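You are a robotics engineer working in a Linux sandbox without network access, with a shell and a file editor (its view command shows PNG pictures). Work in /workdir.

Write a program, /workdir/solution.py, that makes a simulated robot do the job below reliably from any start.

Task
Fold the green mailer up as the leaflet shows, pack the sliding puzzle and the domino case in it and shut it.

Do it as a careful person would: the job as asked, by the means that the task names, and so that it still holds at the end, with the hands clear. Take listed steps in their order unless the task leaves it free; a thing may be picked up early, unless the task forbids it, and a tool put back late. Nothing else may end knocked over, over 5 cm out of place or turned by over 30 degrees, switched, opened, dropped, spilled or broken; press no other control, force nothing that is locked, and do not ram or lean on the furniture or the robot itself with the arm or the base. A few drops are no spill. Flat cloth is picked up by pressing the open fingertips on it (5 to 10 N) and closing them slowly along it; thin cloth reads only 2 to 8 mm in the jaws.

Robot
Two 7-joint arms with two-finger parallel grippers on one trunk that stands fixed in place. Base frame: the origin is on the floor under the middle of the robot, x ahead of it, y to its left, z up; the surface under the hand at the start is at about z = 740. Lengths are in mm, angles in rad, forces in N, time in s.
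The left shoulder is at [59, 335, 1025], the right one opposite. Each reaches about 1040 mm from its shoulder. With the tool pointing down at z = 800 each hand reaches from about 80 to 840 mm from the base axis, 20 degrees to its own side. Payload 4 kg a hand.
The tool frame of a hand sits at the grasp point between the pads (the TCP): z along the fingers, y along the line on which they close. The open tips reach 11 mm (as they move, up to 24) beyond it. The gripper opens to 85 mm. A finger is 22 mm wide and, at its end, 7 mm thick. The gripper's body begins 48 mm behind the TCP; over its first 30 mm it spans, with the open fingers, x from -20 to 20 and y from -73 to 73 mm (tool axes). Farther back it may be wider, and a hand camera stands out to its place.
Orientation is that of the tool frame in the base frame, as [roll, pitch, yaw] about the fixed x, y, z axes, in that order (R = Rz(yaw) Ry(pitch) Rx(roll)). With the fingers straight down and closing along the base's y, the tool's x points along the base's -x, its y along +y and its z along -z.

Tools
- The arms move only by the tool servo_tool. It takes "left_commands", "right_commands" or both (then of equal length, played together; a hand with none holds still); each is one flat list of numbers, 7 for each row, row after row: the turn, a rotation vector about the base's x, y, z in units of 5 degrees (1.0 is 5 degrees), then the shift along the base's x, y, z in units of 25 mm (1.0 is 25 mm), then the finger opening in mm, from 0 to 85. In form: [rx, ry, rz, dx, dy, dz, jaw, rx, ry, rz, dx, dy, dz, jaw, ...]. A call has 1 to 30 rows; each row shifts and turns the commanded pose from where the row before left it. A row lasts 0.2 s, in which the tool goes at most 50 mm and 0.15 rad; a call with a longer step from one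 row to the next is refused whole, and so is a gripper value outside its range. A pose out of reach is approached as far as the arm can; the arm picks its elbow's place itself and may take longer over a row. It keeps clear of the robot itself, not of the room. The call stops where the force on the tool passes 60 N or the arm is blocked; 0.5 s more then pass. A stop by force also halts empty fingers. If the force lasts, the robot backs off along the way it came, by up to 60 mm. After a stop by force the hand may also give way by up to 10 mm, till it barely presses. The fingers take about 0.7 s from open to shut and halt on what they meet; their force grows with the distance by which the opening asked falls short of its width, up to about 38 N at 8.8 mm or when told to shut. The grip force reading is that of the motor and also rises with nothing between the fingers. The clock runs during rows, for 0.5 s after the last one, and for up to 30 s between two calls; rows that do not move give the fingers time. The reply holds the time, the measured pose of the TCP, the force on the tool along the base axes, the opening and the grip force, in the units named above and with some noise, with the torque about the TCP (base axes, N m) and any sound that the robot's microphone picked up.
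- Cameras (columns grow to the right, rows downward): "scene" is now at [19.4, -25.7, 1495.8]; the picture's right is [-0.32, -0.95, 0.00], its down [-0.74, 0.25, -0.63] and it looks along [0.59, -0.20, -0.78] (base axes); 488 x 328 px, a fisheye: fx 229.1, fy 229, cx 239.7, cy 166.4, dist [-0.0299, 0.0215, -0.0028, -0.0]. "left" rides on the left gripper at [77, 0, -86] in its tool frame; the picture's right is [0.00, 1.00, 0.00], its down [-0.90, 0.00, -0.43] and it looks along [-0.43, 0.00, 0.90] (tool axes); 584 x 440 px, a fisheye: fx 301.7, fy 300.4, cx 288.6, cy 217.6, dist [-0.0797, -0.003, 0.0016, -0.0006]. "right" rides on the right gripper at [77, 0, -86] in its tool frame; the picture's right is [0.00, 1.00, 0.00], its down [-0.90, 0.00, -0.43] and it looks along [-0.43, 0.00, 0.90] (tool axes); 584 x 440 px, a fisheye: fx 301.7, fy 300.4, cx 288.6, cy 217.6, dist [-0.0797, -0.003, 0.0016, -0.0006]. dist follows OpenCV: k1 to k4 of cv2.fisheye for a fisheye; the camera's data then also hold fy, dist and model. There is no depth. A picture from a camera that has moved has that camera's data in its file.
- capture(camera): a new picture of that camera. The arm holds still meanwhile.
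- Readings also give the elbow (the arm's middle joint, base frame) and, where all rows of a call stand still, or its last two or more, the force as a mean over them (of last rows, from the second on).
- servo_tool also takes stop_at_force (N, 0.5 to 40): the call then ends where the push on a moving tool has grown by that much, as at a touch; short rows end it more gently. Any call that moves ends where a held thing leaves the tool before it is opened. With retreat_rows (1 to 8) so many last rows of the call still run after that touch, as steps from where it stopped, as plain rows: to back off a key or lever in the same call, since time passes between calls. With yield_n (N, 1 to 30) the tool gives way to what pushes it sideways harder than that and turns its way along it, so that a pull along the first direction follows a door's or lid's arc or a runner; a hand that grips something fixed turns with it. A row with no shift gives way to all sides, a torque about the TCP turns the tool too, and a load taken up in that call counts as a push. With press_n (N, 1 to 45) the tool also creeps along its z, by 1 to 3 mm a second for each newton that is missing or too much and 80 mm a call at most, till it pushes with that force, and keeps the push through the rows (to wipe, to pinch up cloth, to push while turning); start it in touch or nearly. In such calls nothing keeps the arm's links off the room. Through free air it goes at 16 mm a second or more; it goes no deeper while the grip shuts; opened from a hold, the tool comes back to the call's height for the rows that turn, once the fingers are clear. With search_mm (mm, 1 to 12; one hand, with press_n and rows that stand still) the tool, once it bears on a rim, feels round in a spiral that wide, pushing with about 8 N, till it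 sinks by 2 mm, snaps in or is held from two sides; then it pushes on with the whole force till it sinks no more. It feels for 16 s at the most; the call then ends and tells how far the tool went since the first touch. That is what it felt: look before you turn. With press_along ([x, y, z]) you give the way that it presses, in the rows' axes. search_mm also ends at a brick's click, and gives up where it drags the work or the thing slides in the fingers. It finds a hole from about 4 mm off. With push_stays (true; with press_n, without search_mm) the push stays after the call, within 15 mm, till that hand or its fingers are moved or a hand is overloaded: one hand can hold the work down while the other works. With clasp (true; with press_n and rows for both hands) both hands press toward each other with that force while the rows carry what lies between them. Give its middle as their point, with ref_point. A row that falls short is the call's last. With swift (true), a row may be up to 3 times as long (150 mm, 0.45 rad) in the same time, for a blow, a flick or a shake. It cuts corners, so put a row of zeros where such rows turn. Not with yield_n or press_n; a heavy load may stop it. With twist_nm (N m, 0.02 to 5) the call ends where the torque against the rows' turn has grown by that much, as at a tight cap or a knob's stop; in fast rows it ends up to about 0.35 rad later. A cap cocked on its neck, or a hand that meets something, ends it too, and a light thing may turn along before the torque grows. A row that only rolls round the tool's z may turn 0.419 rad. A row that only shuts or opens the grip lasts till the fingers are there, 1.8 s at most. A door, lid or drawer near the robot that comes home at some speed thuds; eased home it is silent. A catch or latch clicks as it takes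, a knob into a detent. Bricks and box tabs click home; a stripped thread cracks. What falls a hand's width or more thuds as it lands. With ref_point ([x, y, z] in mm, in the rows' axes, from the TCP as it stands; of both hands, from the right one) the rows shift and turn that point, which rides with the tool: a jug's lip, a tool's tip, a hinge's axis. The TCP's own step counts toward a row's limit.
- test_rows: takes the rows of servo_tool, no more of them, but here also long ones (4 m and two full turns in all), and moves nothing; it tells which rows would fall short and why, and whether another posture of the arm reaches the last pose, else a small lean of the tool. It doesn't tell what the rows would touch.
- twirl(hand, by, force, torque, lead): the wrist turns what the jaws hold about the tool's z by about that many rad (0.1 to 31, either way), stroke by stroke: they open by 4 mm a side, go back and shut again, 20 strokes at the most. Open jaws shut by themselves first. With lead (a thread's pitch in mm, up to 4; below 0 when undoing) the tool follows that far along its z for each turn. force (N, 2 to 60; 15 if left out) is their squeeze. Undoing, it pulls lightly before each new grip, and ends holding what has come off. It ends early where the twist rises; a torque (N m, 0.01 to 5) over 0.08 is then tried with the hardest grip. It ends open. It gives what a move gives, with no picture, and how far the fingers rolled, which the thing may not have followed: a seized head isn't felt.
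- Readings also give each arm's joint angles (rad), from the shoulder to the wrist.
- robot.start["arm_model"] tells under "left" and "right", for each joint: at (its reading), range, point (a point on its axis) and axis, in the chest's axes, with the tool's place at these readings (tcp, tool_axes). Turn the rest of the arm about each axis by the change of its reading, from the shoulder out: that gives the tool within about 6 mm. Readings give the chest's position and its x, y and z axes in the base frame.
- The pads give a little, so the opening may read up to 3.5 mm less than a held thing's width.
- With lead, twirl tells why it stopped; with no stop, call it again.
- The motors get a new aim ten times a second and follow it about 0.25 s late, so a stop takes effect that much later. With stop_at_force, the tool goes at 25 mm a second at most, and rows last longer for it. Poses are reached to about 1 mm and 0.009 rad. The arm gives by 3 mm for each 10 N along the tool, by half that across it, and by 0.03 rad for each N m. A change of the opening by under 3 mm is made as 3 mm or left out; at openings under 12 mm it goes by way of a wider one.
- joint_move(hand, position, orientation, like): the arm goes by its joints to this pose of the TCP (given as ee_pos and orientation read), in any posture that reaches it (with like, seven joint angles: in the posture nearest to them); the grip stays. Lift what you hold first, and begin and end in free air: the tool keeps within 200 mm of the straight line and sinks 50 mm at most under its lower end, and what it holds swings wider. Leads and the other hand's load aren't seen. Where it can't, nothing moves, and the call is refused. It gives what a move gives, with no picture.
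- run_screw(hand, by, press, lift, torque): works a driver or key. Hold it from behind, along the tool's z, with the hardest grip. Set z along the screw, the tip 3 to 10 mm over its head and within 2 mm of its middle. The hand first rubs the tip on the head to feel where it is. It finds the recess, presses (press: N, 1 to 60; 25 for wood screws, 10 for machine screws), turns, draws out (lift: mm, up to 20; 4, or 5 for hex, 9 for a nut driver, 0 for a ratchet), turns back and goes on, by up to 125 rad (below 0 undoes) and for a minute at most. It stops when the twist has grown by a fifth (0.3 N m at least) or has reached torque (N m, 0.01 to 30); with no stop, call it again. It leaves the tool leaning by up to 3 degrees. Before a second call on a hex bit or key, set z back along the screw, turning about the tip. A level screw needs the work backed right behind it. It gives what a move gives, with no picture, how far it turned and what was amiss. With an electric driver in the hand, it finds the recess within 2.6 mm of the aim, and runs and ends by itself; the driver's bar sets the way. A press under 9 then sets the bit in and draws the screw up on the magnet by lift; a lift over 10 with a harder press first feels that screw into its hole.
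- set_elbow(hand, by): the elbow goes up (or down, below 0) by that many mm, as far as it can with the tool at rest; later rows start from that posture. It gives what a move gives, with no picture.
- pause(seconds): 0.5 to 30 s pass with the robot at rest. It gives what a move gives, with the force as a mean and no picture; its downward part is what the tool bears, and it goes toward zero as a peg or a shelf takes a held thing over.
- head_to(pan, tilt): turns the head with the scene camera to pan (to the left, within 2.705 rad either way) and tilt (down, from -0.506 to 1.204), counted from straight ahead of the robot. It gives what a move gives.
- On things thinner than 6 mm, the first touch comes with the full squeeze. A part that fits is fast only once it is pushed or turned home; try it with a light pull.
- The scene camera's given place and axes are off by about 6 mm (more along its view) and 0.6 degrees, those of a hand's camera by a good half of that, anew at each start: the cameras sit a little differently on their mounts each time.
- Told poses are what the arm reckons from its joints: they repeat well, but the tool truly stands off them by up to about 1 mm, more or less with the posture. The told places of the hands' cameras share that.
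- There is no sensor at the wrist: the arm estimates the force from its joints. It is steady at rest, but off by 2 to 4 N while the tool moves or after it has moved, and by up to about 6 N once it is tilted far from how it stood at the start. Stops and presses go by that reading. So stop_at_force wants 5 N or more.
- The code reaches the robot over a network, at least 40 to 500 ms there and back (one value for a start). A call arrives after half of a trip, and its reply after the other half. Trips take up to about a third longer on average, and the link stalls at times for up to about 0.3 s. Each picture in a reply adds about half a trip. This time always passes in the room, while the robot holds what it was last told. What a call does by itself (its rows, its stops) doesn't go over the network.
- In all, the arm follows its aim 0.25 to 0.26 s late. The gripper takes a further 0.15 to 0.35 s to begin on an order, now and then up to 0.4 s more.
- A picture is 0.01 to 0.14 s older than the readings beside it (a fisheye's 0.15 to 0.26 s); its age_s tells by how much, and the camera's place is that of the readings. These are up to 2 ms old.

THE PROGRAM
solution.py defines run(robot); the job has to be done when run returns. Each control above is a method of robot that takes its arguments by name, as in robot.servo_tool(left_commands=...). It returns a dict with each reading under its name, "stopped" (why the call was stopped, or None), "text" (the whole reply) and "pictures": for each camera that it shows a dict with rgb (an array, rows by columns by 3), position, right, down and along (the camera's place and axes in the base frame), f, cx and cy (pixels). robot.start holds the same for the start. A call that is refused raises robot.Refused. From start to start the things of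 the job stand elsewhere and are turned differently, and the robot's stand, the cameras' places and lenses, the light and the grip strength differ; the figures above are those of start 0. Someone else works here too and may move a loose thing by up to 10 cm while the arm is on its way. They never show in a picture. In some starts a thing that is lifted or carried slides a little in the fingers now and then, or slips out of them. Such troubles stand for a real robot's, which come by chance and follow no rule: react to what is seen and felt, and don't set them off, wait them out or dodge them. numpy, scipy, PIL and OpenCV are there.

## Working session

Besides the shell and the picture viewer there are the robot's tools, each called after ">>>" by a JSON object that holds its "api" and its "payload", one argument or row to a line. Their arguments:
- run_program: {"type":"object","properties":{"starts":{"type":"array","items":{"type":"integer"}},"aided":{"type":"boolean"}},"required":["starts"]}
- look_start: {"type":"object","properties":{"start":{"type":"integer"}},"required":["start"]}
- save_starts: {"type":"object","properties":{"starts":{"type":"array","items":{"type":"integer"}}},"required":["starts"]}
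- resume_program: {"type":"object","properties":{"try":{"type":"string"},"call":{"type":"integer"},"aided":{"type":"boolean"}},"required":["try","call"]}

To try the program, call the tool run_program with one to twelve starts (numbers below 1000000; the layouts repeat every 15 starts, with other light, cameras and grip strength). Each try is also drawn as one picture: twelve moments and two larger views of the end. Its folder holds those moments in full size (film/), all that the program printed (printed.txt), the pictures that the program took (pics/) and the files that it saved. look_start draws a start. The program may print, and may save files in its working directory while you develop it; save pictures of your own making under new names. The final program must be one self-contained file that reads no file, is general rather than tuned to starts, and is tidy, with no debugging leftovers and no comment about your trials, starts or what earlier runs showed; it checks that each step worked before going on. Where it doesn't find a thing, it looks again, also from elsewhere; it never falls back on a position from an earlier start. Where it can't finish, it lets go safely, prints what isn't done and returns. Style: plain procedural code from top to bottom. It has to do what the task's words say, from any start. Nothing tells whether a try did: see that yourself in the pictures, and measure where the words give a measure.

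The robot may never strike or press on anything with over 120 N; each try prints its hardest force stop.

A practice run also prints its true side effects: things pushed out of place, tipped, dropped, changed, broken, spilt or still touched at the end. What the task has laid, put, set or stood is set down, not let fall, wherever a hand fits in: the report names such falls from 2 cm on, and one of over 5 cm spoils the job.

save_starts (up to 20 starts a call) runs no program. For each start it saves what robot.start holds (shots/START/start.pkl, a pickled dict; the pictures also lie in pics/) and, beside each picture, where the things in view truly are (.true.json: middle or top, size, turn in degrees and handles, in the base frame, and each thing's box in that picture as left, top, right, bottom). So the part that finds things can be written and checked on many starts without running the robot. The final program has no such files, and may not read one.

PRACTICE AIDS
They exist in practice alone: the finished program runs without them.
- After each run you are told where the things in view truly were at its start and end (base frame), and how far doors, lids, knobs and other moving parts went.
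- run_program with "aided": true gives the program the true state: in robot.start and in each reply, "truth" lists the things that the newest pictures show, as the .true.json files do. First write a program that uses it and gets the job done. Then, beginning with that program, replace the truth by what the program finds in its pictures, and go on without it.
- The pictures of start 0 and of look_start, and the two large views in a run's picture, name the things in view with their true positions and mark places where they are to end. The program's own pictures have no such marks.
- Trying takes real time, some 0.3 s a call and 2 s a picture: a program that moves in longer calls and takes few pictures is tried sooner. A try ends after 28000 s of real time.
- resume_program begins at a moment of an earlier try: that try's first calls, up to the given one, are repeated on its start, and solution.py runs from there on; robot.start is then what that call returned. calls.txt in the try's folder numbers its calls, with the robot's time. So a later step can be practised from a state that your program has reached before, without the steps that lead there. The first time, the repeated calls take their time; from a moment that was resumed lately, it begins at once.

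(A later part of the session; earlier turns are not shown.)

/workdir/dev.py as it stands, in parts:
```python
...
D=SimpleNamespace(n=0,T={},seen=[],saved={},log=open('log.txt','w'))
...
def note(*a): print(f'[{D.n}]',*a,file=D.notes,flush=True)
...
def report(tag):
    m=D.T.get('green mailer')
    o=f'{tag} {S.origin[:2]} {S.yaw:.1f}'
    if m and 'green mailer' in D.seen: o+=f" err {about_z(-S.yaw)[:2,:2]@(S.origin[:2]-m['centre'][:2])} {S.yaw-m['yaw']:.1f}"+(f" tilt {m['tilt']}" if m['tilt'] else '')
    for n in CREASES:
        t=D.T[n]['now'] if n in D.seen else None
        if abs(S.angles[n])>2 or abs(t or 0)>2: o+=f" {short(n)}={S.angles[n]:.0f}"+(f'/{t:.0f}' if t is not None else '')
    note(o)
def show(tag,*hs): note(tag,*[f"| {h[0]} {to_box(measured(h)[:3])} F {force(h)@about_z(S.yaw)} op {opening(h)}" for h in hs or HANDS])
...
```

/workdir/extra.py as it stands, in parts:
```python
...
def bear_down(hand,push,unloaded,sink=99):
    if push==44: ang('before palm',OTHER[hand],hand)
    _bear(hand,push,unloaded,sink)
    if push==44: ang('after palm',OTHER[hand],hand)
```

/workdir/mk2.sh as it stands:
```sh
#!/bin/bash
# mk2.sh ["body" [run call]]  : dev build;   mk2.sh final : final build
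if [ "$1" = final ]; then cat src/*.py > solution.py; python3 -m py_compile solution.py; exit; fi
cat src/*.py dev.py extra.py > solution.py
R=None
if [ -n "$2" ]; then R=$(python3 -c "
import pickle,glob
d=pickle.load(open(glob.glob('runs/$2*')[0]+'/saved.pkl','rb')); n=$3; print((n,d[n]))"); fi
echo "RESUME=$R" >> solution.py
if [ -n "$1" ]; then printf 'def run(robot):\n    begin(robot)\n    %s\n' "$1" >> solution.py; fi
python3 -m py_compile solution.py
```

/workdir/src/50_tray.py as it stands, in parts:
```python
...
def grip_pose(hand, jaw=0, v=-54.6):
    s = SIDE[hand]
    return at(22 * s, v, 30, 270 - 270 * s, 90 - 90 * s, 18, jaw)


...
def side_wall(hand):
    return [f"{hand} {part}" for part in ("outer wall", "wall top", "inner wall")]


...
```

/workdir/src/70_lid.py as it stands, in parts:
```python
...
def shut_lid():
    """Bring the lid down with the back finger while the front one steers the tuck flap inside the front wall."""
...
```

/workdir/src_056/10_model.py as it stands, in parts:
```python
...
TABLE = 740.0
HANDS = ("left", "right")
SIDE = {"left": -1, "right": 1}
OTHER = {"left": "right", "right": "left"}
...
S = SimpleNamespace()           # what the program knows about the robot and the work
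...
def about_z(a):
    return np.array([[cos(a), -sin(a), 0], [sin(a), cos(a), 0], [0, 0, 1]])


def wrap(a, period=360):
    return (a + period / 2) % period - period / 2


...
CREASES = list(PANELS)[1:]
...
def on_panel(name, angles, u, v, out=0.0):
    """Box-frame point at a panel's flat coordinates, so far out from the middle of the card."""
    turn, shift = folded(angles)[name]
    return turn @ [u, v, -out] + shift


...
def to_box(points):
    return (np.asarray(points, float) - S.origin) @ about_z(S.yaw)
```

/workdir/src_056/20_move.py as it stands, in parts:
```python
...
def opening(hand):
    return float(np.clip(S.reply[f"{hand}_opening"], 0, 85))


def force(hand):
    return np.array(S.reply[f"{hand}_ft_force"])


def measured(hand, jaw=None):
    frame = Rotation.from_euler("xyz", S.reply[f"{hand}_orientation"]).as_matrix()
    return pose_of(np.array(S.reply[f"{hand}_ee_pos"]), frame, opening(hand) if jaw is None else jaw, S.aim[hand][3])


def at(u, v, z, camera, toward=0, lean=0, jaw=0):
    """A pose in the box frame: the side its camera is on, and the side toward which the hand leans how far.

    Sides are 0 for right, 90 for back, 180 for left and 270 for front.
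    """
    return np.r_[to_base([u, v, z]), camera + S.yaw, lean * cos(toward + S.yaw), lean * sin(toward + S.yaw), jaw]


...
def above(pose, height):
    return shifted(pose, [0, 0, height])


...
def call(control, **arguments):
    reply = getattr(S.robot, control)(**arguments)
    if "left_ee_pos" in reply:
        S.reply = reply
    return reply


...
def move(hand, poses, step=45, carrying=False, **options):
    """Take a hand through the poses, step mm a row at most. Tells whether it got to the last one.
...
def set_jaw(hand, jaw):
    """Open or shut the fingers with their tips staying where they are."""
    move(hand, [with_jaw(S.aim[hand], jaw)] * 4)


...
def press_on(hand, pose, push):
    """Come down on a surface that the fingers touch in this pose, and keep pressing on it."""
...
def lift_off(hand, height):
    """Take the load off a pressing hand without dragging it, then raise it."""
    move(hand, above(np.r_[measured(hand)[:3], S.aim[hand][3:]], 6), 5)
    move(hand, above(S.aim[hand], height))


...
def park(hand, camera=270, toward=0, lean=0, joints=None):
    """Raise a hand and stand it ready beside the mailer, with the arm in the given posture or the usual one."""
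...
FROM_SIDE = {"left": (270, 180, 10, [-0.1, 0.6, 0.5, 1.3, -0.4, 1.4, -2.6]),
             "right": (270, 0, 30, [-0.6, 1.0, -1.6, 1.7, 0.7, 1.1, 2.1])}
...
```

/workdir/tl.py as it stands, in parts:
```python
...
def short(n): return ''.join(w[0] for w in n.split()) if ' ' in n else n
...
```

```bash
cd /workdir && python3 - <<'E'
import glob,re
for d in sorted(glob.glob('runs/05[235]_*')):
    B=open(d+'/log.txt').read().split('== ')[1:]
    for hand in ('right','left'):
        o=[];started=False
        idx=[i for i,b in enumerate(B) if 'roll_wall' in b.split('\n')[0] and f"'{hand}_commands'" in b.split('\n')[0]]
        bd=[i for i in idx if 'bear_down' in B[i].split('\n')[0]]
        if not bd: print(d,hand,'no bear'); continue
        for i in range(bd[0]-1,bd[-1]+1):
            f=eval(re.search(hand+r'_ft_force: (.*)',B[i]).group(1)); p=eval(re.search(hand+r'_ee_pos: (.*)',B[i]).group(1))
            o.append(f"{f[2]:.0f}@{p[2]-740:.1f}"+('*' if 'click' in B[i] else ''))
        pr=[i for i,b in enumerate(B) if 'fold_side_wall>press_on' in b.split('\n')[0] and f"'{hand}_commands'" in b.split('\n')[0]]
        q=[]
        for i in pr[1:]:
            f=eval(re.search(hand+r'_ft_force: (.*)',B[i]).group(1)); p=eval(re.search(hand+r'_ee_pos: (.*)',B[i]).group(1))
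            q.append(f"{f[2]:.0f}@{p[2]-740:.1f}")
        print(d[5:],hand[0],' '.join(o),'| press',q[0],q[-1])
E
grep -n -A14 "click" runs/052_start20/log.txt | head -5; awk 'NR>=225 && NR<=275' runs/056_start10050/calls.txt | sed 's/ s servo_tool//' | tr '\n' ';'; echo; for s in 2021 9009; do grep -n capture runs/056_start$s/calls.txt | awk -F: '{printf "%s ",$1}'; echo; done;  grep -n capture runs/056_start10050/calls.txt | awk -F: '{printf "%s ",$1}'
```

```text
052_start20 r -1@44.1 2@41.2 3@36.7 10@34.3* 16@33.5 22@33.0 30@32.3 36@32.0 | press 0@95.1 33@89.3
052_start20 l 1@41.6 5@39.5* 4@34.2 12@33.3 18@32.6 26@32.0 36@31.6 43@31.5 | press -1@95.2 30@89.0
052_start21 r 1@43.6 4@41.5 1@38.3 6@36.3 11@35.2 18@34.3* 23@33.7 30@33.3 36@32.6 43@32.4 | press 0@94.7 31@89.1
052_start21 l 1@42.6 3@39.2* 5@34.4 14@33.7 21@32.7 29@32.2 36@31.9 45@31.7 | press 2@94.5 35@88.9
052_start22 r -3@44.0 2@42.2 4@37.8 6@34.9* 13@34.1 20@33.4 26@33.0 34@32.3 41@31.9 | press 2@95.0 33@88.8
052_start22 l -4@43.4 -1@39.6 2@35.8* 9@34.5 18@33.3 25@33.0 34@32.5 39@32.2 | press 0@95.0 33@89.0
052_start23 r -0@43.5 4@39.4 4@36.1 11@35.7 16@34.8 23@34.2* 29@33.7 35@33.0 40@32.7 44@32.5 | press -0@94.8 30@89.1
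052_start23 l -0@41.1 4@39.4* 1@35.9 7@34.5 14@34.1 24@33.1 30@32.7 40@32.5 43@32.4 | press -0@94.8 33@89.1
052_start25 r -2@40.5 0@38.2 7@37.6 12@36.6 17@35.7 25@35.2 30@34.8 38@34.2* 40@33.9 | press 1@94.9 31@89.8
052_start25 l -0@42.8* 1@38.1 1@33.0 9@32.5 16@31.8 25@31.3 32@30.8 | press -1@95.0 32@89.0
052_start26 r 1@43.7 4@41.0 7@34.7 14@34.0 20@33.6* 27@32.7 34@32.2 40@31.9 45@31.6 | press 2@94.8 33@88.9
052_start26 l -1@43.7 2@38.7* 4@33.9 2@33.2 11@32.9 20@32.1 27@31.6 | press 2@94.3 35@89.3
052_start29 r -3@43.3 1@40.7 5@37.7 9@35.3* 16@34.4 21@33.5 28@33.1 32@32.9 40@32.4 | press 4@94.8 35@89.0
052_start29 l 1@42.4 4@38.4* 7@34.1 15@33.4 21@32.9 30@32.3 40@32.1 42@32.0 45@32.0 | press 0@95.2 32@89.1
052_start42 r 2@43.2 7@42.1 7@38.2 11@35.7 18@34.6 24@33.8* 29@33.1 37@32.5 44@32.2 | press -1@95.0 30@88.9
052_start42 l -0@43.8 3@40.2* 6@36.4 12@34.8 19@33.4 28@32.8 35@32.5 45@32.3 | press 1@94.6 35@88.8
053_start31 r 0@44.0 5@42.7 4@37.6 7@34.9 15@34.5* 21@33.7 28@33.3 35@32.6 41@32.2 | press 1@94.5 33@89.0
053_start31 l 1@41.1 6@38.9 12@37.1 20@36.8 28@36.2 34@35.4 42@34.9* 46@34.6 | press 1@94.9 31@88.8
053_start34 r 3@42.7 5@40.3 9@37.7 14@35.4* 20@34.5 26@33.7 33@33.3 40@32.9 47@32.5 | press 2@96.1 34@89.2
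053_start34 l -0@43.4 3@40.8 4@37.1* 11@34.6 19@33.8 27@33.1 34@32.6 44@32.6 | press 2@95.4 35@88.9
053_start39 r -1@43.5 3@39.6 4@35.0 10@33.8 14@33.4 21@32.6 26@32.1* 32@31.7 38@31.2 | press 0@94.5 32@89.3
053_start39 l -0@43.3 2@40.2 5@37.7 11@34.9 20@34.1 28@33.6 35@33.2 46@33.0 | press 1@95.1 33@89.2
053_start43 r 0@43.4 3@42.1 5@38.4 9@35.5* 14@34.6 21@33.7 27@33.2 32@32.8 40@32.5 41@32.7 45@32.6 | press 2@95.3 33@89.1
053_start43 l 0@44.1 3@40.9* 2@35.8 11@33.8 19@33.2 27@32.6 34@32.3 43@32.1 | press -1@94.8 32@88.6
3901:heard: click, click
3902:!! heard: click, click
3903-== 197 servo_tool steps>attempt>fold_side_wall>roll_wall>bear_down {'right_commands': [0.0, 0.0, 0.0, -0.01176470588235361, -0.021176470588235363, -0.1, 9.2, 0.0, 0.0, 0.0, -0.01176470588
3904-t: 487.2
3905-left_ee_pos: [384.7, 229.2, 792.9]
225 589.0 s capture;226 591.6;227 593.0;228 594.9;229 596.1;230 600.2 s joint_move;231 602.4;232 607.5;233 611.3 s pause;234 614.0;235 616.0;236 619.5 s joint_move;237 622.8;238 624.8;239 625.1 s capture;240 627.6;241 643.6 s joint_move;242 647.1;243 651.6;244 654.4;245 656.8;246 659.9;247 661.0;248 662.2;249 663.4;250 664.6;251 665.8;252 667.0;253 668.1;254 669.7;255 671.3;256 673.9;257 675.3;258 675.6 s capture;259 677.6;260 678.5;261 679.9;262 681.3;263 682.5;264 683.7;265 684.9;266 686.6;267 688.2;268 690.4;269 692.7;270 693.0 s capture;271 695.5;272 697.9;273 699.2;274 706.8;275 709.2;
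6 8 10 12 15 17 19 22 24 27 38 45 51 61 79 101 120 126 132 148 156 175 206 224 238 258 270 276 278 284 288 298 299 304 305 309 311 317 321 331 332 339 345 358 364 380 384 399 410 
6 8 10 12 15 17 19 22 24 27 37 43 53 71 94 114 120 126 142 150 169 201 220 234 252 264 270 272 278 282 292 293 298 299 303 305 311 315 325 326 333 339 352 358 374 378 393 404 
6 8 10 12 15 17 19 22 24 27 38 45 51 60 78 100 119 125 131 147 155 174 207 225 239 258 270 276 278 284 288 298 299 304 305 309 311 317 321 331 332 339 345 358 364 380 384 400 411 422 442 444 446 458 460 462 Traceback (most recent call last):
  File "<stdin>", line 10, in <module>
AttributeError: 'NoneType' object has no attribute 'group'
```

```bash
cd /workdir
cp extra0.py extra.py; cat >> extra.py <<'E'
def from_truth(cam='left'):
    call('capture',camera=cam); m=D.T['green mailer']
    S.origin=np.r_[m['centre'][:2],TABLE]; S.yaw=m['yaw']; S.edge=410; S.work_y=200
    for n in CREASES:
        if n in D.T: S.angles[n]=D.T[n]['now']
def wall(tag,hand='left',cam=None):
    call('capture',camera=cam or hand)
    note(tag,*[f"{short(n)}={D.T[n]['now']:.1f}{to_box(D.T[n]['centre'])}{'' if n in D.seen else '?'}" for n in side_wall(hand)+[hand+' front ear',hand+' back ear','front wall','back wall'] if n in D.T],
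         'box',to_box(D.T['green mailer']['centre']),D.T['green mailer']['yaw'])
def t1():
    from_truth(); S.aim['right']=grip_pose('right'); wall('start')
    for h in HANDS: show('hand',h)
    move('left',at(-85,-4,110,270)); press_on('left',at(-85,-4,66,270),32); show('pressed','left'); wall('pressed')
    for k in range(4):
        move('left',above(S.aim['left'],-3),3); show('more','left')
    wall('more')
    lift_off('left',100); move('left',at(-170,-30,170,270,180,15,85)); wall('after')
E
./mk2.sh "t1()"
```

```text
(no output)
```

>>> {"api": "resume_program", "payload": {
  "try": "056_start10050",
  "call": 257,
  "aided": true
}}

```text
start 10050: the program ran to its end; ended at 695 s after 18 calls; force stops 0; side effects: order box front is still touched; picture: runs/057_start10050/film.png
truly, at the start (base frame, mm): green mailer middle [533.0, 84.0, 741.0], turned -123.0 degrees; sliding puzzle middle [554.0, -200.0, 754.0], turned 170.0 degrees; green mailer inside top [536.0, 82.0, 743.0], turned -123.0 degrees; domino case middle [528.0, -302.0, 754.0], turned 163.0 degrees; green mailer left front ear middle [521.0, 221.0, 741.0], turned to -0.0 degrees (shut 90.0, open 0.0); green mailer front wall middle [461.0, 131.0, 741.0], turned to 0.0 degrees (shut 90.0, open 0.0); green mailer left outer wall middle [598.0, 184.0, 741.0], turned to -0.0 degrees (shut 90.0, open 0.0); green mailer left wall top middle [617.0, 214.0, 741.0], turned to 0.0 degrees (shut 90.0, open 0.0); green mailer left inner wall middle [636.0, 242.0, 741.0], turned to 0.0 degrees (shut 90.0, open 0.0); green mailer left back ear middle [663.0, 129.0, 741.0], turned to 0.0 degrees (shut 90.0, open 0.0); green mailer back wall middle [605.0, 37.0,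 741.0], turned to -0.0 degrees (shut 90.0, open 0.0); green mailer right front ear middle [402.0, 39.0, 741.0], turned to -0.0 degrees (shut 90.0, open 0.0); green mailer right inner wall middle [430.0, -75.0, 741.0], turned to 0.0 degrees (shut 90.0, open 0.0); order board middle [540.0, -253.0, 742.0], turned 166.0 degrees; green mailer right wall top middle [448.0, -46.0, 741.0], turned to 0.0 degrees (shut 90.0, open 0.0); green mailer right outer wall middle [467.0, -17.0, 741.0], turned to -0.0 degrees (shut 90.0, open 0.0)
truly, at the end (base frame, mm): green mailer middle [540.0, 149.0, 742.0], turned -90.0 degrees; sliding puzzle middle [554.0, -200.0, 754.0], turned 170.0 degrees; green mailer inside top [544.0, 149.0, 743.0], turned -90.0 degrees; domino case middle [528.0, -302.0, 754.0], turned 163.0 degrees; green mailer front wall middle [485.0, 150.0, 773.0], turned to 90.1 degrees (shut 90.0, open 0.0); green mailer right inner wall middle [539.0, 68.0, 773.0], turned to 86.5 degrees (shut 90.0, open 0.0); green mailer right wall top middle [539.0, 64.0, 804.0], turned to 92.8 degrees (shut 90.0, open 0.0); green mailer right outer wall middle [539.0, 61.0, 773.0], turned to 89.6 degrees (shut 90.0, open 0.0); green mailer right back ear middle [571.0, 64.0, 772.0], turned to 89.5 degrees (shut 90.0, open 0.0); green mailer back wall middle [595.0, 149.0, 773.0], turned to 88.5 degrees (shut 90.0, open 0.0); green mailer left front ear middle [510.0, 235.0, 772.0], turned to 89.5 degrees (shut 90.0, open 0.0); green mailer left inner wall middle [540.0, 230.0, 776.0], turned to 107.7 degrees (shut 90.0, open 0.0); green mailer left wall top middle [540.0, 235.0, 806.0], turned to 69.7 degrees (shut 90.0, open 0.0); green mailer left lid wing middle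 [598.0, 249.0, 858.0], turned to 1.2 degrees (shut 90.0, open 0.0); green mailer left outer wall middle [541.0, 238.0, 773.0], turned to 89.8 degrees (shut 90.0, open 0.0); green mailer lid middle [598.0, 149.0, 857.0], turned to -0.4 degrees (shut 90.0, open 0.0)
truly, parts that move: green mailer left front ear turns from 90 (shut) to 0 (open) degrees: -0 at the start, -23.1 to 164.5 on the way, 89.5 at the end; green mailer front wall turns from 90 (shut) to 0 (open) degrees: 0 at the start, 0 to 144.7 on the way, 90.1 at the end; green mailer left outer wall turns from 90 (shut) to 0 (open) degrees: -0 at the start, -0 to 90.4 on the way, 89.8 at the end; green mailer left wall top turns from 90 (shut) to 0 (open) degrees: 0 at the start, -0.5 to 99 on the way, 69.7 at the end; green mailer left inner wall turns from 90 (shut) to 0 (open) degrees: 0 at the start, 0 to 108.9 on the way, 107.7 at the end; green mailer left back ear turns from 90 (shut) to 0 (open) degrees: 0 at the start, -27.9 to 159.9 on the way, 89.5 at the end; green mailer back wall turns from 90 (shut) to 0 (open) degrees: -0 at the start, -0 to 146.6 on the way, 88.5 at the end; green mailer right front ear turns from 90 (shut) to 0 (open) degrees: -0 at the start, -23.1 to 157.7 on the way, 89.5 at the end
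```

```bash
cd /workdir && cat runs/057_start10050/notes.txt; grep -h -o "rwt=[0-9/]* riw=[0-9/]*" runs/05[25]*/notes.txt | sort | uniq -c | sort -rn | head -5; python3 lg.py 052_start25 186 196 right | cut -c1-150;  python3 lg.py 053_start31 238 249 left | cut -c1-150
```

```text
[2] start low=89.8[-88.   1.  33.] lwt=69.6[-85.   1.  66.] liw=108.5[-81.   1.  36.] lfe=89.5[-85. -30.  32.] fw=90.1[ -0. -54.  33.] bw=88.5[ 0. 55. 33.] box [0. 0. 2.] -90.0
[2] hand | l [-168.8  -27.7  170.9] F [-0.  -1.2 -0.2] op 85.0
[2] hand | r [ 21.3 -55.5  30.5] F [-0.3  1.1  0.9] op 2.8
[8] pressed | l [-84.6  -4.3  67.5] F [-1.4 -4.3 30.3] op 0.0
[9] pressed low=89.8[-88.   1.  33.] lwt=70.4[-85.   1.  66.] liw=107.4[-81.   1.  36.] lfe=89.5[-85. -30.  32.] lbe=89.5[-85.  32.  32.] fw=90.1[ -0. -54.  33.] bw=88.5[ 0. 55. 33.]? box [0. 0. 2.] -90.0
[10] more | l [-84.6  -4.3  67.4] F [-1.8 -6.2 36.4] op 0.0
[11] more | l [-84.6  -4.3  67.4] F [-2.2 -7.9 42.1] op 0.0
[12] more | l [-84.5  -4.3  67.3] F [-2.2 -9.5 48.1] op 0.0
[13] more | l [-84.5  -4.3  67.3] F [ -2.4 -11.2  54. ] op 0.0
[14] more low=89.7[-88.   1.  33.] lwt=70.9[-85.   1.  66.] liw=106.9[-81.   1.  36.] lfe=89.5[-85. -30.  32.] lbe=89.5[-85.  32.  32.] fw=90.0[ -0. -54.  33.] bw=88.5[ 0. 55. 33.]? box [0. 0. 2.] -91.0
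[18] after low=89.8[-89.   1.  33.] lwt=69.7[-86.   1.  66.] liw=107.7[-81.   0.  36.] lfe=89.5[-86. -30.  32.] lbe=89.5[-85.  32.  32.]? fw=90.1[ -1. -54.  33.] bw=88.5[ 0. 55. 33.] box [0. 0. 2.] -90.0
     64 rwt=91/93 riw=90/86
     38 rwt=90/93 riw=90/86
     17 rwt=91/92 riw=90/88
     13 rwt=91/93 riw=90
     10 rwt=90/94 riw=90/86
186 servo fold_side_wall>roll_wall t=447.3 | r [81.9 21.6 20.7] aim [85. 30. 24.] F [-0.3 -9.1 -2.2] op 10.8/9 j [0.9, 0.9, -0.3, 1.6, 1.3, 0.8, 1.0] 
187 servo roll_wall>bear_down t=448.4 | r [81.3 22.1 18.3] aim [85. 30. 19.] F [ 0.7 -8.7  0.4] op 10.8/9 j [0.9, 0.9, -0.3, 1.6, 1.3, 0.8, 1.0] el [2
188 servo roll_wall>bear_down t=449.3 | r [81.1 22.6 17.8] aim [85.6 30.3 14. ] F [  2.5 -10.    7.3] op 10.8/9 j [0.9, 0.9, -0.3, 1.6, 1.4, 0.8, 1.0]
189 servo roll_wall>bear_down t=450.3 | r [81.2 22.8 16.9] aim [87.3 29.7  9. ] F [  2.3 -11.   12.1] op 10.8/9 j [0.9, 0.9, -0.3, 1.6, 1.4, 0.8, 1.0]
190 servo roll_wall>bear_down t=451.3 | r [80.9 22.6 16.1] aim [88.9 28.6  4. ] F [-0.1 -8.5 17.4] op 10.8/9 j [0.9, 0.9, -0.3, 1.6, 1.4, 0.8, 1.0] el
191 servo roll_wall>bear_down t=452.2 | r [80.9 22.7 15.6] aim [89.  28.9 -1. ] F [  3.  -12.1  25.4] op 10.8/9 j [0.9, 0.9, -0.3, 1.6, 1.4, 0.8, 1.0]
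192 servo roll_wall>bear_down t=453.2 | r [80.9 22.9 15.1] aim [91.  27.2 -6. ] F [ 0.3 -9.6 30.1] op 10.8/9 j [0.9, 0.9, -0.3, 1.6, 1.4, 0.8, 1.0] el
193 servo roll_wall>bear_down t=454.2 | r [80.9 22.5 14.5] aim [ 91.4  26.9 -11. ] F [ 0.6 -9.7 37.5] op 10.8/9 j [0.9, 0.9, -0.3, 1.6, 1.4, 0.8, 1.0]
194 servo roll_wall>bear_down t=455.0 | r [80.9 22.6 14.2] aim [ 91.9  26.5 -13.7] F [  1.5 -10.4  40.3] op 10.8/9 j [0.9, 0.9, -0.3, 1.6, 1.4, 0.8, 1
195 servo fold_side_wall>roll_wall t=456.4 | r [80.8 17.6 14. ] aim [80.9 22.6 14.2] F [ 3.6 -5.4  1.7] op 10.8/9 j [0.9, 0.9, -0.3, 1.6, 1.3, 0.8, 1.
196 servo roll_wall>set_jaw t=457.7 | r [80.4 19.8 16.1] aim [80.9 22.6 14.2] F [ 2.8 -4.7  3.8] op 33.6/34 j [0.9, 0.9, -0.3, 1.6, 1.4, 0.8, 1.0] el 
238 servo fold_side_wall>roll_wall t=602.2 | l [-76.2  -3.3  17.6] aim [-74.8  -4.   15. ] F [-1.  0.  4.] op 28.9/30 j [0.6, 0.8, 0.6, 1.7, -0.6, 0.8
239 servo fold_side_wall>roll_wall t=605.1 | l [-86.5  -3.5  18.1] aim [-84.9  -4.   15. ] F [-1.9 -0.9  6.2] op 9.4/9 j [0.6, 0.8, 0.6, 1.7, -0.6, 0.
240 servo fold_side_wall>roll_wall t=607.5 | l [-82.4  19.2  21. ] aim [-85.  30.  24.] F [  2.8 -12.4   1.4] op 10.1/9 j [0.1, 0.7, -0.3, 2.3, -0.6, 
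241 servo roll_wall>bear_down t=608.5 | l [-81.8  19.6  18.8] aim [-85.  30.  19.] F [  1.9 -11.8   5.9] op 10.1/9 j [0.1, 0.7, -0.3, 2.3, -0.6, -0.5,
242 servo roll_wall>bear_down t=609.5 | l [-81.8  20.5  17.1] aim [-85.5  30.4  14. ] F [  3.2 -15.1  12.4] op 10.1/9 j [0.1, 0.7, -0.3, 2.3, -0.6, -0
243 servo roll_wall>bear_down t=610.5 | l [-81.9  20.7  17. ] aim [-85.3  28.8   9. ] F [  2.4 -15.6  20.5] op 10.1/9 j [0.1, 0.8, -0.3, 2.3, -0.6, -0
244 servo roll_wall>bear_down t=611.5 | l [-81.5  21.2  16.6] aim [-85.5  26.9   4. ] F [  1.5 -15.5  27.9] op 10.1/9 j [0.1, 0.8, -0.3, 2.3, -0.6, -0
245 servo roll_wall>bear_down t=612.7 | l [-81.5  21.3  15.9] aim [-86.3  25.1  -1. ] F [  2.7 -14.8  33.9] op 10.1/9 j [0.1, 0.8, -0.3, 2.3, -0.6, -0
246 servo roll_wall>bear_down t=613.7 | l [-81.5  21.4  15.4] aim [-86.4  23.6  -6. ] F [  1.6 -13.   42.1] op 10.1/9 j [0.0, 0.8, -0.4, 2.3, -0.6, -0
247 servo roll_wall>bear_down t=614.5 | l [-81.4  21.5  15.1] aim [-87.1  23.3  -8.1] F [  2.3 -13.   45.9] op 10.1/9 j [0.0, 0.8, -0.4, 2.3, -0.6, -0
248 servo fold_side_wall>roll_wall t=615.7 | l [-81.6  16.8  15.7] aim [-81.4  21.5  15.1] F [-1.3 -5.3  3.3] op 10.1/9 j [0.1, 0.8, -0.3, 2.3, -0.7, 
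249 servo roll_wall>set_jaw t=617.1 | l [-81.   20.6  15.3] aim [-81.4  21.5  15.1] F [-0.1  0.2  2.4] op 33.5/34 j [0.1, 0.8, -0.3, 2.3, -0.7, -0.6, 
```

```bash
cd /workdir && cat >> extra.py <<'E'
def foot(tag,hand='left'):
    seen=set()
    for cam in (OTHER[hand],hand):
        call('capture',camera=cam); seen|=set(D.seen)
        if all(n in seen for n in side_wall(hand)[1:]): break
    A={n:D.T[n]['now'] for n in side_wall(hand)}
    note(tag,*[f"{short(n)}={A[n]:.1f}{'' if n in seen else '?'}" for n in A],'tab',on_panel(hand+' inner wall',A,223*SIDE[hand],0)[[0,2]],'tip',to_box(measured(hand)[:3]),'F',force(hand)@about_z(S.yaw),opening(hand),S.reply[hand+'_finger_force'])
def t2():
    from_truth(); S.aim['right']=grip_pose('right'); hand='left'; s=-1
    park(hand,*FROM_SIDE[hand])
    move(hand,at(85*s,-4,110,270,jaw=34)); move(hand,at(83*s,-4,15,270,jaw=34),15)
    move(hand,[at(84.9*s,-4,15,270,jaw=j) for j in (20.7,13.6,9.2,9.2,9.2)],4); foot('pinch')
    move(hand, at(85 * s, 30, 24, 270, 270, 36, 9.2), 6); foot('lean')
    f0=force(hand)
    bear_down(hand,20,f0,sink=12); foot('20')
    bear_down(hand,44,f0,sink=12); foot('44')
    set_jaw(hand,0); foot('squeeze')
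    set_jaw(hand,9.2); foot('relax')
E
./mk2.sh "t2()"
```

```text
(no output)
```

>>> {"api": "resume_program", "payload": {
  "try": "056_start10050",
  "call": 257,
  "aided": true
}}

```text
start 10050: the program ran to its end; ended at 707 s after 23 calls; force stops 0; side effects: order box front is still touched; order box left side is still touched; order box left roll is still touched; order box left inner is still touched; picture: runs/058_start10050/film.png
truly, at the start (base frame, mm): green mailer middle [533.0, 84.0, 741.0], turned -123.0 degrees; sliding puzzle middle [554.0, -200.0, 754.0], turned 170.0 degrees; green mailer inside top [536.0, 82.0, 743.0], turned -123.0 degrees; domino case middle [528.0, -302.0, 754.0], turned 163.0 degrees; green mailer left front ear middle [521.0, 221.0, 741.0], turned to -0.0 degrees (shut 90.0, open 0.0); green mailer front wall middle [461.0, 131.0, 741.0], turned to 0.0 degrees (shut 90.0, open 0.0); green mailer left outer wall middle [598.0, 184.0, 741.0], turned to -0.0 degrees (shut 90.0, open 0.0); green mailer left wall top middle [617.0, 214.0, 741.0], turned to 0.0 degrees (shut 90.0, open 0.0); green mailer left inner wall middle [636.0, 242.0, 741.0], turned to 0.0 degrees (shut 90.0, open 0.0); green mailer left back ear middle [663.0, 129.0, 741.0], turned to 0.0 degrees (shut 90.0, open 0.0); green mailer back wall middle [605.0, 37.0, 741.0], turned to -0.0 degrees (shut 90.0, open 0.0); green mailer right front ear middle [402.0, 39.0, 741.0], turned to -0.0 degrees (shut 90.0, open 0.0); green mailer right inner wall middle [430.0, -75.0, 741.0], turned to 0.0 degrees (shut 90.0, open 0.0); order board middle [540.0, -253.0, 742.0], turned 166.0 degrees; green mailer right wall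 top middle [448.0, -46.0, 741.0], turned to 0.0 degrees (shut 90.0, open 0.0); green mailer right outer wall middle [467.0, -17.0, 741.0], turned to -0.0 degrees (shut 90.0, open 0.0)
truly, at the end (base frame, mm): green mailer middle [542.0, 149.0, 742.0], turned -91.0 degrees; sliding puzzle middle [554.0, -200.0, 754.0], turned 170.0 degrees; green mailer inside top [546.0, 149.0, 743.0], turned -91.0 degrees; domino case middle [528.0, -302.0, 754.0], turned 163.0 degrees; green mailer left inner wall middle [543.0, 231.0, 773.0], turned to 85.5 degrees (shut 90.0, open 0.0); green mailer left outer wall middle [543.0, 238.0, 773.0], turned to 89.6 degrees (shut 90.0, open 0.0); green mailer left back ear middle [574.0, 234.0, 772.0], turned to 89.5 degrees (shut 90.0, open 0.0); green mailer left wall top middle [543.0, 234.0, 804.0], turned to 94.9 degrees (shut 90.0, open 0.0); green mailer front wall middle [487.0, 150.0, 773.0], turned to 89.7 degrees (shut 90.0, open 0.0); green mailer left front ear middle [513.0, 235.0, 772.0], turned to 89.5 degrees (shut 90.0, open 0.0); green mailer right inner wall middle [541.0, 68.0, 774.0], turned to 86.5 degrees (shut 90.0, open 0.0); green mailer right wall top middle [541.0, 64.0, 805.0], turned to 92.8 degrees (shut 90.0, open 0.0); green mailer right outer wall middle [540.0, 61.0, 774.0], turned to 89.6 degrees (shut 90.0, open 0.0); green mailer back wall middle [597.0, 148.0, 774.0], turned to 89.4 degrees (shut 90.0, open 0.0); green mailer left lid wing middle [599.0, 249.0, 858.0], turned to 1.2 degrees (shut 90.0, open 0.0); green mailer right back ear middle [571.0, 63.0, 773.0], turned to 89.5 degrees (shut 90.0, open 0.0)
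truly, parts that move: green mailer left front ear turns from 90 (shut) to 0 (open) degrees: -0 at the start, -0 to 89.5 on the way, 89.5 at the end; green mailer front wall turns from 90 (shut) to 0 (open) degrees: 0 at the start, 0 to 90.2 on the way, 89.7 at the end; green mailer left outer wall turns from 90 (shut) to 0 (open) degrees: -0 at the start, -0 to 89.9 on the way, 89.6 at the end; green mailer left wall top turns from 90 (shut) to 0 (open) degrees: 0 at the start, 0 to 94.9 on the way, 94.9 at the end; green mailer left inner wall turns from 90 (shut) to 0 (open) degrees: 0 at the start, 0 to 109.1 on the way, 85.5 at the end; green mailer left back ear turns from 90 (shut) to 0 (open) degrees: 0 at the start, 0 to 89.5 on the way, 89.5 at the end; green mailer back wall turns from 90 (shut) to 0 (open) degrees: -0 at the start, -0 to 89.4 on the way, 89.4 at the end; green mailer right front ear turns from 90 (shut) to 0 (open) degrees: -0 at the start, -0 to -0 on the way, -0 at the end
```

```bash
cd /workdir && cat runs/058_start10050/notes.txt
```

```text
[7] pinch low=89.9 lwt=69.4 liw=109.1 tab [-80.3   1.9] tip [-84.9  -4.   15.6] F [ 0.9 -2.3 -0.4] 10.8 3.5
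[8]   ! t2 stopped in row 5 (left hand): the held thing left the tool; the commanded pose is now the measured one
[10] lean low=89.8 lwt=76.2 liw=104.0 tab [-82.    1.1] tip [-84.6  29.6  24.2] F [ 1.8 -3.  -0.3] 10.0 1.5
[13]   ! bear_down heard: click, click
[15] 20 low=89.6 lwt=85.6 liw=94.7 tab [-82.    0.1] tip [-84.8  31.5  13.8] F [ 1.2 -4.8 18.9] 9.6 0.8
[19] 44 low=89.6 lwt=94.9 liw=85.5 tab [-82.1  -1. ] tip [-84.6  31.6  12.6] F [ 0.9 -4.5 44.1] 9.6 1.9
[21] squeeze low=89.6 lwt=94.9 liw=85.5 tab [-82.1  -1. ] tip [-84.7  31.7  12.5] F [ 1.1 -4.6 42.4] 9.6 20.7
[23] relax low=89.6 lwt=94.9 liw=85.5 tab [-82.1  -1. ] tip [-84.5  32.1  12.6] F [-0.2 -4.4 42.6] 9.6 0.2
```

```bash
cd /workdir && cat >> extra.py <<'E'
def t3():
    from_truth('right'); S.aim['right']=grip_pose('right'); hand='left'; s=-1
    S.aim[hand]=at(85 * s, 30, 24, 270, 270, 36, 9.2); foot('lean')
    f0=force(hand)
    bear_down(hand,20,f0,sink=12); foot('20')
    bear_down(hand,44,f0,sink=12); foot('44')
    set_jaw(hand,0); foot('squeeze')
    set_jaw(hand,9.2); foot('relax')
E
./mk2.sh "t3()"; python3 - <<'E'
import glob,re
for d in sorted(glob.glob('runs/05[23]_*')):
    B=open(d+'/log.txt').read().split('== ')[1:]
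    for hand in ('right','left'):
        idx=[i for i,b in enumerate(B) if 'roll_wall' in b.split('\n')[0] and f"'{hand}_commands'" in b.split('\n')[0]]
        bd=[i for i in idx if 'bear_down' in B[i].split('\n')[0]]
        ck=[i for i in idx if 'click' in B[i]][0]
        g=lambda i,k: eval(re.search(hand+'_'+k+r': (.*)',B[i]).group(1))
        print(d[5:],hand[0],*[f"| {g(i,'opening')} ff {g(i,'finger_force')} Fx {g(i,'ft_force')[0]}{' LEFT' if 'left the tool' in B[i] else ''}" for i in (bd[0]-2,bd[0]-1,bd[-1])],'click at',g(ck,'ft_force')[2])
E
```

```text
052_start20 r | 9.6 ff 1.8 Fx -0.6 LEFT | 9.9 ff 2.5 Fx -2.3 | 9.6 ff 2.2 Fx -3.5 click at 9.8
052_start20 l | 18.8 ff 20.3 Fx -2.1 | 9.6 ff 2.6 Fx -2.2 LEFT | 9.6 ff 3.4 Fx -3.8 click at 5.3
052_start21 r | 10.0 ff 1.5 Fx -0.5 LEFT | 10.3 ff 3.6 Fx -6.1 | 10.3 ff 3.9 Fx -5.6 click at 18.4
052_start21 l | 18.8 ff 20.7 Fx -0.9 | 9.6 ff 1.0 Fx 0.6 LEFT | 9.6 ff 2.2 Fx -1.3 click at 2.9
052_start22 r | 9.9 ff 1.9 Fx 0.5 LEFT | 9.9 ff 3.7 Fx -3.6 | 9.6 ff 3.2 Fx -4.8 click at 5.9
052_start22 l | 9.6 ff 2.4 Fx -0.4 LEFT | 9.9 ff 3.0 Fx -4.5 | 9.6 ff 2.9 Fx -5.1 click at 2.0
052_start23 r | 9.3 ff 10.5 Fx -0.4 | 18.2 ff 1.9 Fx -2.6 LEFT | 9.6 ff 2.2 Fx -4.9 click at 23.0
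052_start23 l | 19.8 ff 20.5 Fx -1.4 | 10.2 ff 4.9 Fx -8.1 | 9.9 ff 4.1 Fx -8.9 click at 3.6
052_start25 r | 9.6 ff 7.2 Fx -0.5 | 10.8 ff 9.6 Fx -9.1 | 10.8 ff 10.2 Fx -10.4 click at 37.5
052_start25 l | 9.6 ff 5.7 Fx -0.1 | 12.4 ff 1.1 Fx 0.5 LEFT | 9.6 ff 0.1 Fx -0.4 click at -0.5
052_start26 r | 9.9 ff 2.1 Fx -1.2 LEFT | 9.6 ff 1.9 Fx -4.4 | 9.9 ff 2.7 Fx -5.8 click at 20.0
052_start26 l | 18.9 ff 17.2 Fx -2.1 | 13.5 ff 1.6 Fx 0.8 LEFT | 9.9 ff 1.8 Fx 0.1 click at 2.1
052_start29 r | 9.6 ff 2.1 Fx -0.7 LEFT | 9.9 ff 3.2 Fx -4.6 | 9.9 ff 3.2 Fx -6.4 click at 9.1
052_start29 l | 24.0 ff 21.0 Fx -1.2 | 9.9 ff 2.2 Fx -5.0 LEFT | 9.6 ff 1.4 Fx -5.2 click at 3.5
052_start42 r | 13.7 ff 0.5 Fx 0.2 LEFT | 13.2 ff 7.5 Fx -0.5 LEFT | 9.6 ff 6.0 Fx -2.2 click at 23.8
052_start42 l | 9.6 ff 7.1 Fx 1.4 | 9.6 ff 2.1 Fx 0.0 LEFT | 9.6 ff 2.6 Fx -3.3 click at 2.7
053_start31 r | 9.4 ff 6.5 Fx -0.2 | 17.6 ff 1.3 Fx -0.8 LEFT | 9.8 ff 3.6 Fx -2.6 click at 15.3
053_start31 l | 9.4 ff 25.3 Fx -0.9 | 10.1 ff 27.4 Fx -12.4 | 10.1 ff 27.4 Fx -13.0 click at 42.1
053_start34 r | 9.6 ff 2.3 Fx -1.6 LEFT | 10.4 ff 4.9 Fx -8.1 | 10.4 ff 4.4 Fx -9.6 click at 14.3
053_start34 l | 9.6 ff 2.2 Fx -0.7 LEFT | 9.9 ff 4.1 Fx -2.6 | 9.9 ff 4.1 Fx -5.2 click at 4.2
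053_start39 r | 9.2 ff 4.4 Fx 0.9 | 9.6 ff 2.0 Fx -2.9 LEFT | 9.6 ff 2.3 Fx -4.0 click at 25.8
053_start39 l | 9.6 ff 4.5 Fx -1.7 LEFT | 10.0 ff 5.8 Fx -5.5 | 9.6 ff 4.6 Fx -8.3 click at -0.2
053_start43 r | 9.7 ff 2.1 Fx -0.3 LEFT | 10.1 ff 2.6 Fx -4.5 | 10.1 ff 3.6 Fx -5.8 click at 8.6
053_start43 l | 21.6 ff 27.0 Fx -2.9 | 10.1 ff 1.5 Fx -0.5 LEFT | 9.7 ff 2.1 Fx -2.0 click at 2.7
```

>>> {"api": "resume_program", "payload": {
  "try": "056_start10050",
  "call": 246,
  "aided": true
}}

```text
start 10050: the program ran to its end; ended at 676 s after 15 calls; force stops 0; side effects: order box front is still touched; order box left side is still touched; order box left roll is still touched; picture: runs/059_start10050/film.png
truly, at the start (base frame, mm): green mailer middle [533.0, 84.0, 741.0], turned -123.0 degrees; sliding puzzle middle [554.0, -200.0, 754.0], turned 170.0 degrees; green mailer inside top [536.0, 82.0, 743.0], turned -123.0 degrees; domino case middle [528.0, -302.0, 754.0], turned 163.0 degrees; green mailer left front ear middle [521.0, 221.0, 741.0], turned to -0.0 degrees (shut 90.0, open 0.0); green mailer front wall middle [461.0, 131.0, 741.0], turned to 0.0 degrees (shut 90.0, open 0.0); green mailer left outer wall middle [598.0, 184.0, 741.0], turned to -0.0 degrees (shut 90.0, open 0.0); green mailer left wall top middle [617.0, 214.0, 741.0], turned to 0.0 degrees (shut 90.0, open 0.0); green mailer left inner wall middle [636.0, 242.0, 741.0], turned to 0.0 degrees (shut 90.0, open 0.0); green mailer left back ear middle [663.0, 129.0, 741.0], turned to 0.0 degrees (shut 90.0, open 0.0); green mailer back wall middle [605.0, 37.0, 741.0], turned to -0.0 degrees (shut 90.0, open 0.0); green mailer right front ear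 middle [402.0, 39.0, 741.0], turned to -0.0 degrees (shut 90.0, open 0.0); green mailer right inner wall middle [430.0, -75.0, 741.0], turned to 0.0 degrees (shut 90.0, open 0.0); order board middle [540.0, -253.0, 742.0], turned 166.0 degrees; green mailer right wall top middle [448.0, -46.0, 741.0], turned to 0.0 degrees (shut 90.0, open 0.0); green mailer right outer wall middle [467.0, -17.0, 741.0], turned to -0.0 degrees (shut 90.0, open 0.0)
truly, at the end (base frame, mm): green mailer middle [542.0, 147.0, 742.0], turned -92.0 degrees; sliding puzzle middle [554.0, -200.0, 754.0], turned 170.0 degrees; green mailer inside top [546.0, 147.0, 743.0], turned -92.0 degrees; domino case middle [528.0, -302.0, 754.0], turned 163.0 degrees; green mailer left inner wall middle [545.0, 229.0, 773.0], turned to 85.2 degrees (shut 90.0, open 0.0); green mailer left outer wall middle [545.0, 235.0, 773.0], turned to 89.6 degrees (shut 90.0, open 0.0); green mailer left back ear middle [576.0, 231.0, 772.0], turned to 89.5 degrees (shut 90.0, open 0.0); green mailer left wall top middle [545.0, 232.0, 804.0], turned to 95.1 degrees (shut 90.0, open 0.0); green mailer front wall middle [487.0, 149.0, 773.0], turned to 89.6 degrees (shut 90.0, open 0.0); green mailer left front ear middle [514.0, 233.0, 772.0], turned to 89.5 degrees (shut 90.0, open 0.0); green mailer right front ear middle [509.0, 63.0, 773.0], turned to 89.5 degrees (shut 90.0, open 0.0); green mailer right inner wall middle [539.0, 65.0, 774.0], turned to 86.5 degrees (shut 90.0, open 0.0); green mailer right wall top middle [539.0, 62.0, 805.0], turned to 92.8 degrees (shut 90.0, open 0.0); green mailer right outer wall middle [539.0, 58.0, 774.0], turned to 89.6 degrees (shut 90.0, open 0.0); green mailer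 back wall middle [597.0, 145.0, 774.0], turned to 88.9 degrees (shut 90.0, open 0.0); green mailer left lid wing middle [602.0, 245.0, 858.0], turned to 1.2 degrees (shut 90.0, open 0.0)
truly, parts that move: green mailer left front ear turns from 90 (shut) to 0 (open) degrees: -0 at the start, -23.1 to 164.5 on the way, 89.5 at the end; green mailer front wall turns from 90 (shut) to 0 (open) degrees: 0 at the start, 0 to 144.7 on the way, 89.6 at the end; green mailer left outer wall turns from 90 (shut) to 0 (open) degrees: -0 at the start, -0 to 90.4 on the way, 89.6 at the end; green mailer left wall top turns from 90 (shut) to 0 (open) degrees: 0 at the start, -0.5 to 99 on the way, 95.1 at the end; green mailer left inner wall turns from 90 (shut) to 0 (open) degrees: 0 at the start, 0 to 108.7 on the way, 85.2 at the end; green mailer left back ear turns from 90 (shut) to 0 (open) degrees: 0 at the start, -27.9 to 159.9 on the way, 89.5 at the end; green mailer back wall turns from 90 (shut) to 0 (open) degrees: -0 at the start, -0 to 146.6 on the way, 88.9 at the end; green mailer right front ear turns from 90 (shut) to 0 (open) degrees: -0 at the start, -23.1 to 157.7 on the way, 89.5 at the end
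```

```bash
cd /workdir && cat runs/059_start10050/notes.txt
```

```text
[2] lean low=89.8 lwt=69.5 liw=108.7 tab [-80.    1.9] tip [-84.8  18.8  23.9] F [ 2.2 -4.3  1.6] 10.8 2.7
[7] 20 low=89.9 lwt=69.6 liw=108.7 tab [-80.1   1.8] tip [-84.7  22.1  15.5] F [ 1.4 -5.6 21.7] 11.2 2.6
[11] 44 low=89.8 lwt=69.8 liw=108.6 tab [-80.2   1.8] tip [-84.6  22.2  15.1] F [ 1.5 -7.5 46.4] 11.2 2.6
[13] squeeze low=89.9 lwt=69.7 liw=108.7 tab [-80.2   1.8] tip [-84.5  22.4  15.1] F [ 0.9 -5.3 47. ] 10.8 18.0
[14]   ! set_jaw heard: click, click
[15] relax low=89.6 lwt=95.1 liw=85.2 tab [-81.9  -1. ] tip [-85.4  19.3  12.6] F [ -0.9 -10.   44.5] 10.4 1.7
```

```bash
cd /workdir && python3 - <<'E'
import glob,re,numpy as np
for d in sorted(glob.glob('runs/05[235]_*')):
    B=[b for b in open(d+'/log.txt').read().split('== ')[1:] if 'left_ee_pos' in b]
    idx=[i for i,b in enumerate(B) if 'shut_lid' in b.split('\n')[0] and "'left_commands'" in b.split('\n')[0]]
    if not idx: continue
    g=lambda i,k: np.array(eval(re.search(k+r': (.*)',B[i]).group(1)))
    p0=g(idx[0],'right_ee_pos')
    print(d[5:],'R dx',' '.join(f"{(g(i,'right_ee_pos')-p0)[0]:.1f}" for i in idx[1:]),'| Fz',' '.join(f"{g(i,'right_ft_force')[2]:.0f}" for i in idx),'| L Fx',' '.join(f"{g(i,'left_ft_force')[0]:.0f}" for i in idx),'| L Fz',' '.join(f"{g(i,'left_ft_force')[2]:.0f}" for i in idx))
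E
cat >> extra.py <<'E'
def t4():
    from_truth('right'); S.origin=np.array([574.5,158,740]); S.yaw=-90; m=D.T['green mailer']; S.origin[:2]=m['centre'][:2]; S.yaw=m['yaw']
    S.aim['left']=measured('left',40); S.aim['left'][3]=wrap(S.aim['left'][3]-270)+270
    global move
    _m=move
    def move(*a,**k):
        r=_m(*a,**k); note('L',to_box(measured('left')[:3]),force('left'),'R',to_box(measured('right')[:3]),force('right')); return r
    try: shut_lid()
    except Trouble as e: note('Trouble',e)
    call('capture',camera='scene'); report('end')
E
```

```text
052_start20 R dx 0.0 -0.1 -0.1 -0.1 -0.3 -0.3 -0.3 -0.3 | Fz 15 14 15 14 14 14 15 15 15 | L Fx -2 -2 -2 -2 -4 1 1 -1 -3 | L Fz -1 2 2 2 2 1 -0 -0 -1
052_start21 R dx 0.0 0.0 0.0 0.0 -0.2 -0.2 -0.2 -0.2 | Fz 12 12 12 12 12 11 11 11 11 | L Fx -0 2 -1 -0 -2 2 1 0 0 | L Fz 1 4 2 2 3 2 3 5 -0
052_start22 R dx 0.0 0.0 0.0 0.0 -0.1 -0.1 -0.1 -0.1 | Fz 12 12 12 12 12 12 12 11 12 | L Fx 1 1 -0 1 -2 2 1 1 -0 | L Fz -1 3 2 3 2 3 3 2 -1
052_start23 R dx 0.0 -0.1 -0.1 -0.1 0.2 0.1 0.1 0.1 | Fz 16 16 15 15 15 15 15 15 15 | L Fx -1 -1 -2 -2 -3 1 1 -1 -2 | L Fz -0 3 2 -0 1 3 2 2 -1
052_start25 R dx 0.0 0.0 0.0 0.0 0.0 0.0 0.0 0.0 | Fz 15 14 14 14 14 14 14 14 15 | L Fx 1 2 -2 -1 1 4 2 1 1 | L Fz 1 3 2 2 2 1 1 3 -1
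052_start26 R dx 0.0 0.0 0.0 0.0 -0.2 -0.2 -0.1 -0.1 | Fz 11 11 11 11 11 13 13 12 12 | L Fx -0 1 -2 -2 -2 2 2 -2 0 | L Fz 2 4 2 4 -1 4 4 6 -0
052_start29 R dx 0.0 0.0 0.0 0.1 0.1 0.1 0.1 0.1 | Fz 20 20 20 20 20 20 20 20 20 | L Fx -1 0 -2 -2 -3 -1 1 -2 -1 | L Fz 0 3 3 3 1 4 3 4 -0
052_start42 R dx 0.0 0.0 0.0 0.0 -0.4 -0.4 -0.4 -0.4 | Fz 12 12 12 12 12 12 12 12 12 | L Fx 0 2 -1 2 -0 3 1 1 1 | L Fz -0 4 3 1 2 2 3 4 1
053_start31 R dx 0.0 0.0 0.0 0.0 -0.2 -0.2 -0.2 -0.2 | Fz 14 14 14 14 14 13 13 13 13 | L Fx -1 -0 -3 -0 -3 2 1 0 -2 | L Fz 1 4 1 2 1 3 1 1 -2
053_start34 R dx 0.0 0.0 0.0 0.0 0.0 0.0 0.0 0.0 | Fz 16 16 16 16 16 16 16 16 16 | L Fx 0 1 -3 1 -2 2 2 1 0 | L Fz 3 4 2 3 1 3 2 5 1
053_start39 R dx 0.1 -0.1 -0.1 -0.1 -0.1 -0.1 -0.1 -0.1 | Fz 14 14 14 14 14 14 14 14 14 | L Fx -1 2 1 2 2 1 2 0 0 | L Fz 1 3 4 6 5 5 2 4 2
053_start43 R dx 0.0 0.1 0.1 0.1 0.0 0.0 0.0 0.0 | Fz 13 14 13 13 14 13 13 14 14 | L Fx 1 -0 -1 2 -1 -1 1 1 -2 | L Fz -2 3 -0 1 1 5 2 2 -0
055_start3017 R dx 0.0 0.0 0.0 0.0 0.0 0.0 0.0 0.0 | Fz 17 17 17 17 17 17 17 17 17 | L Fx 0 -0 -2 -1 -2 0 1 1 -0 | L Fz 1 3 1 -0 -2 1 2 2 -1
055_start4023 R dx 0.0 0.0 0.0 0.0 -0.2 -0.3 -0.3 -0.3 | Fz 15 15 15 16 15 16 15 15 16 | L Fx 0 0 -2 1 -1 2 1 0 0 | L Fz 0 3 1 1 0 2 1 2 0
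```

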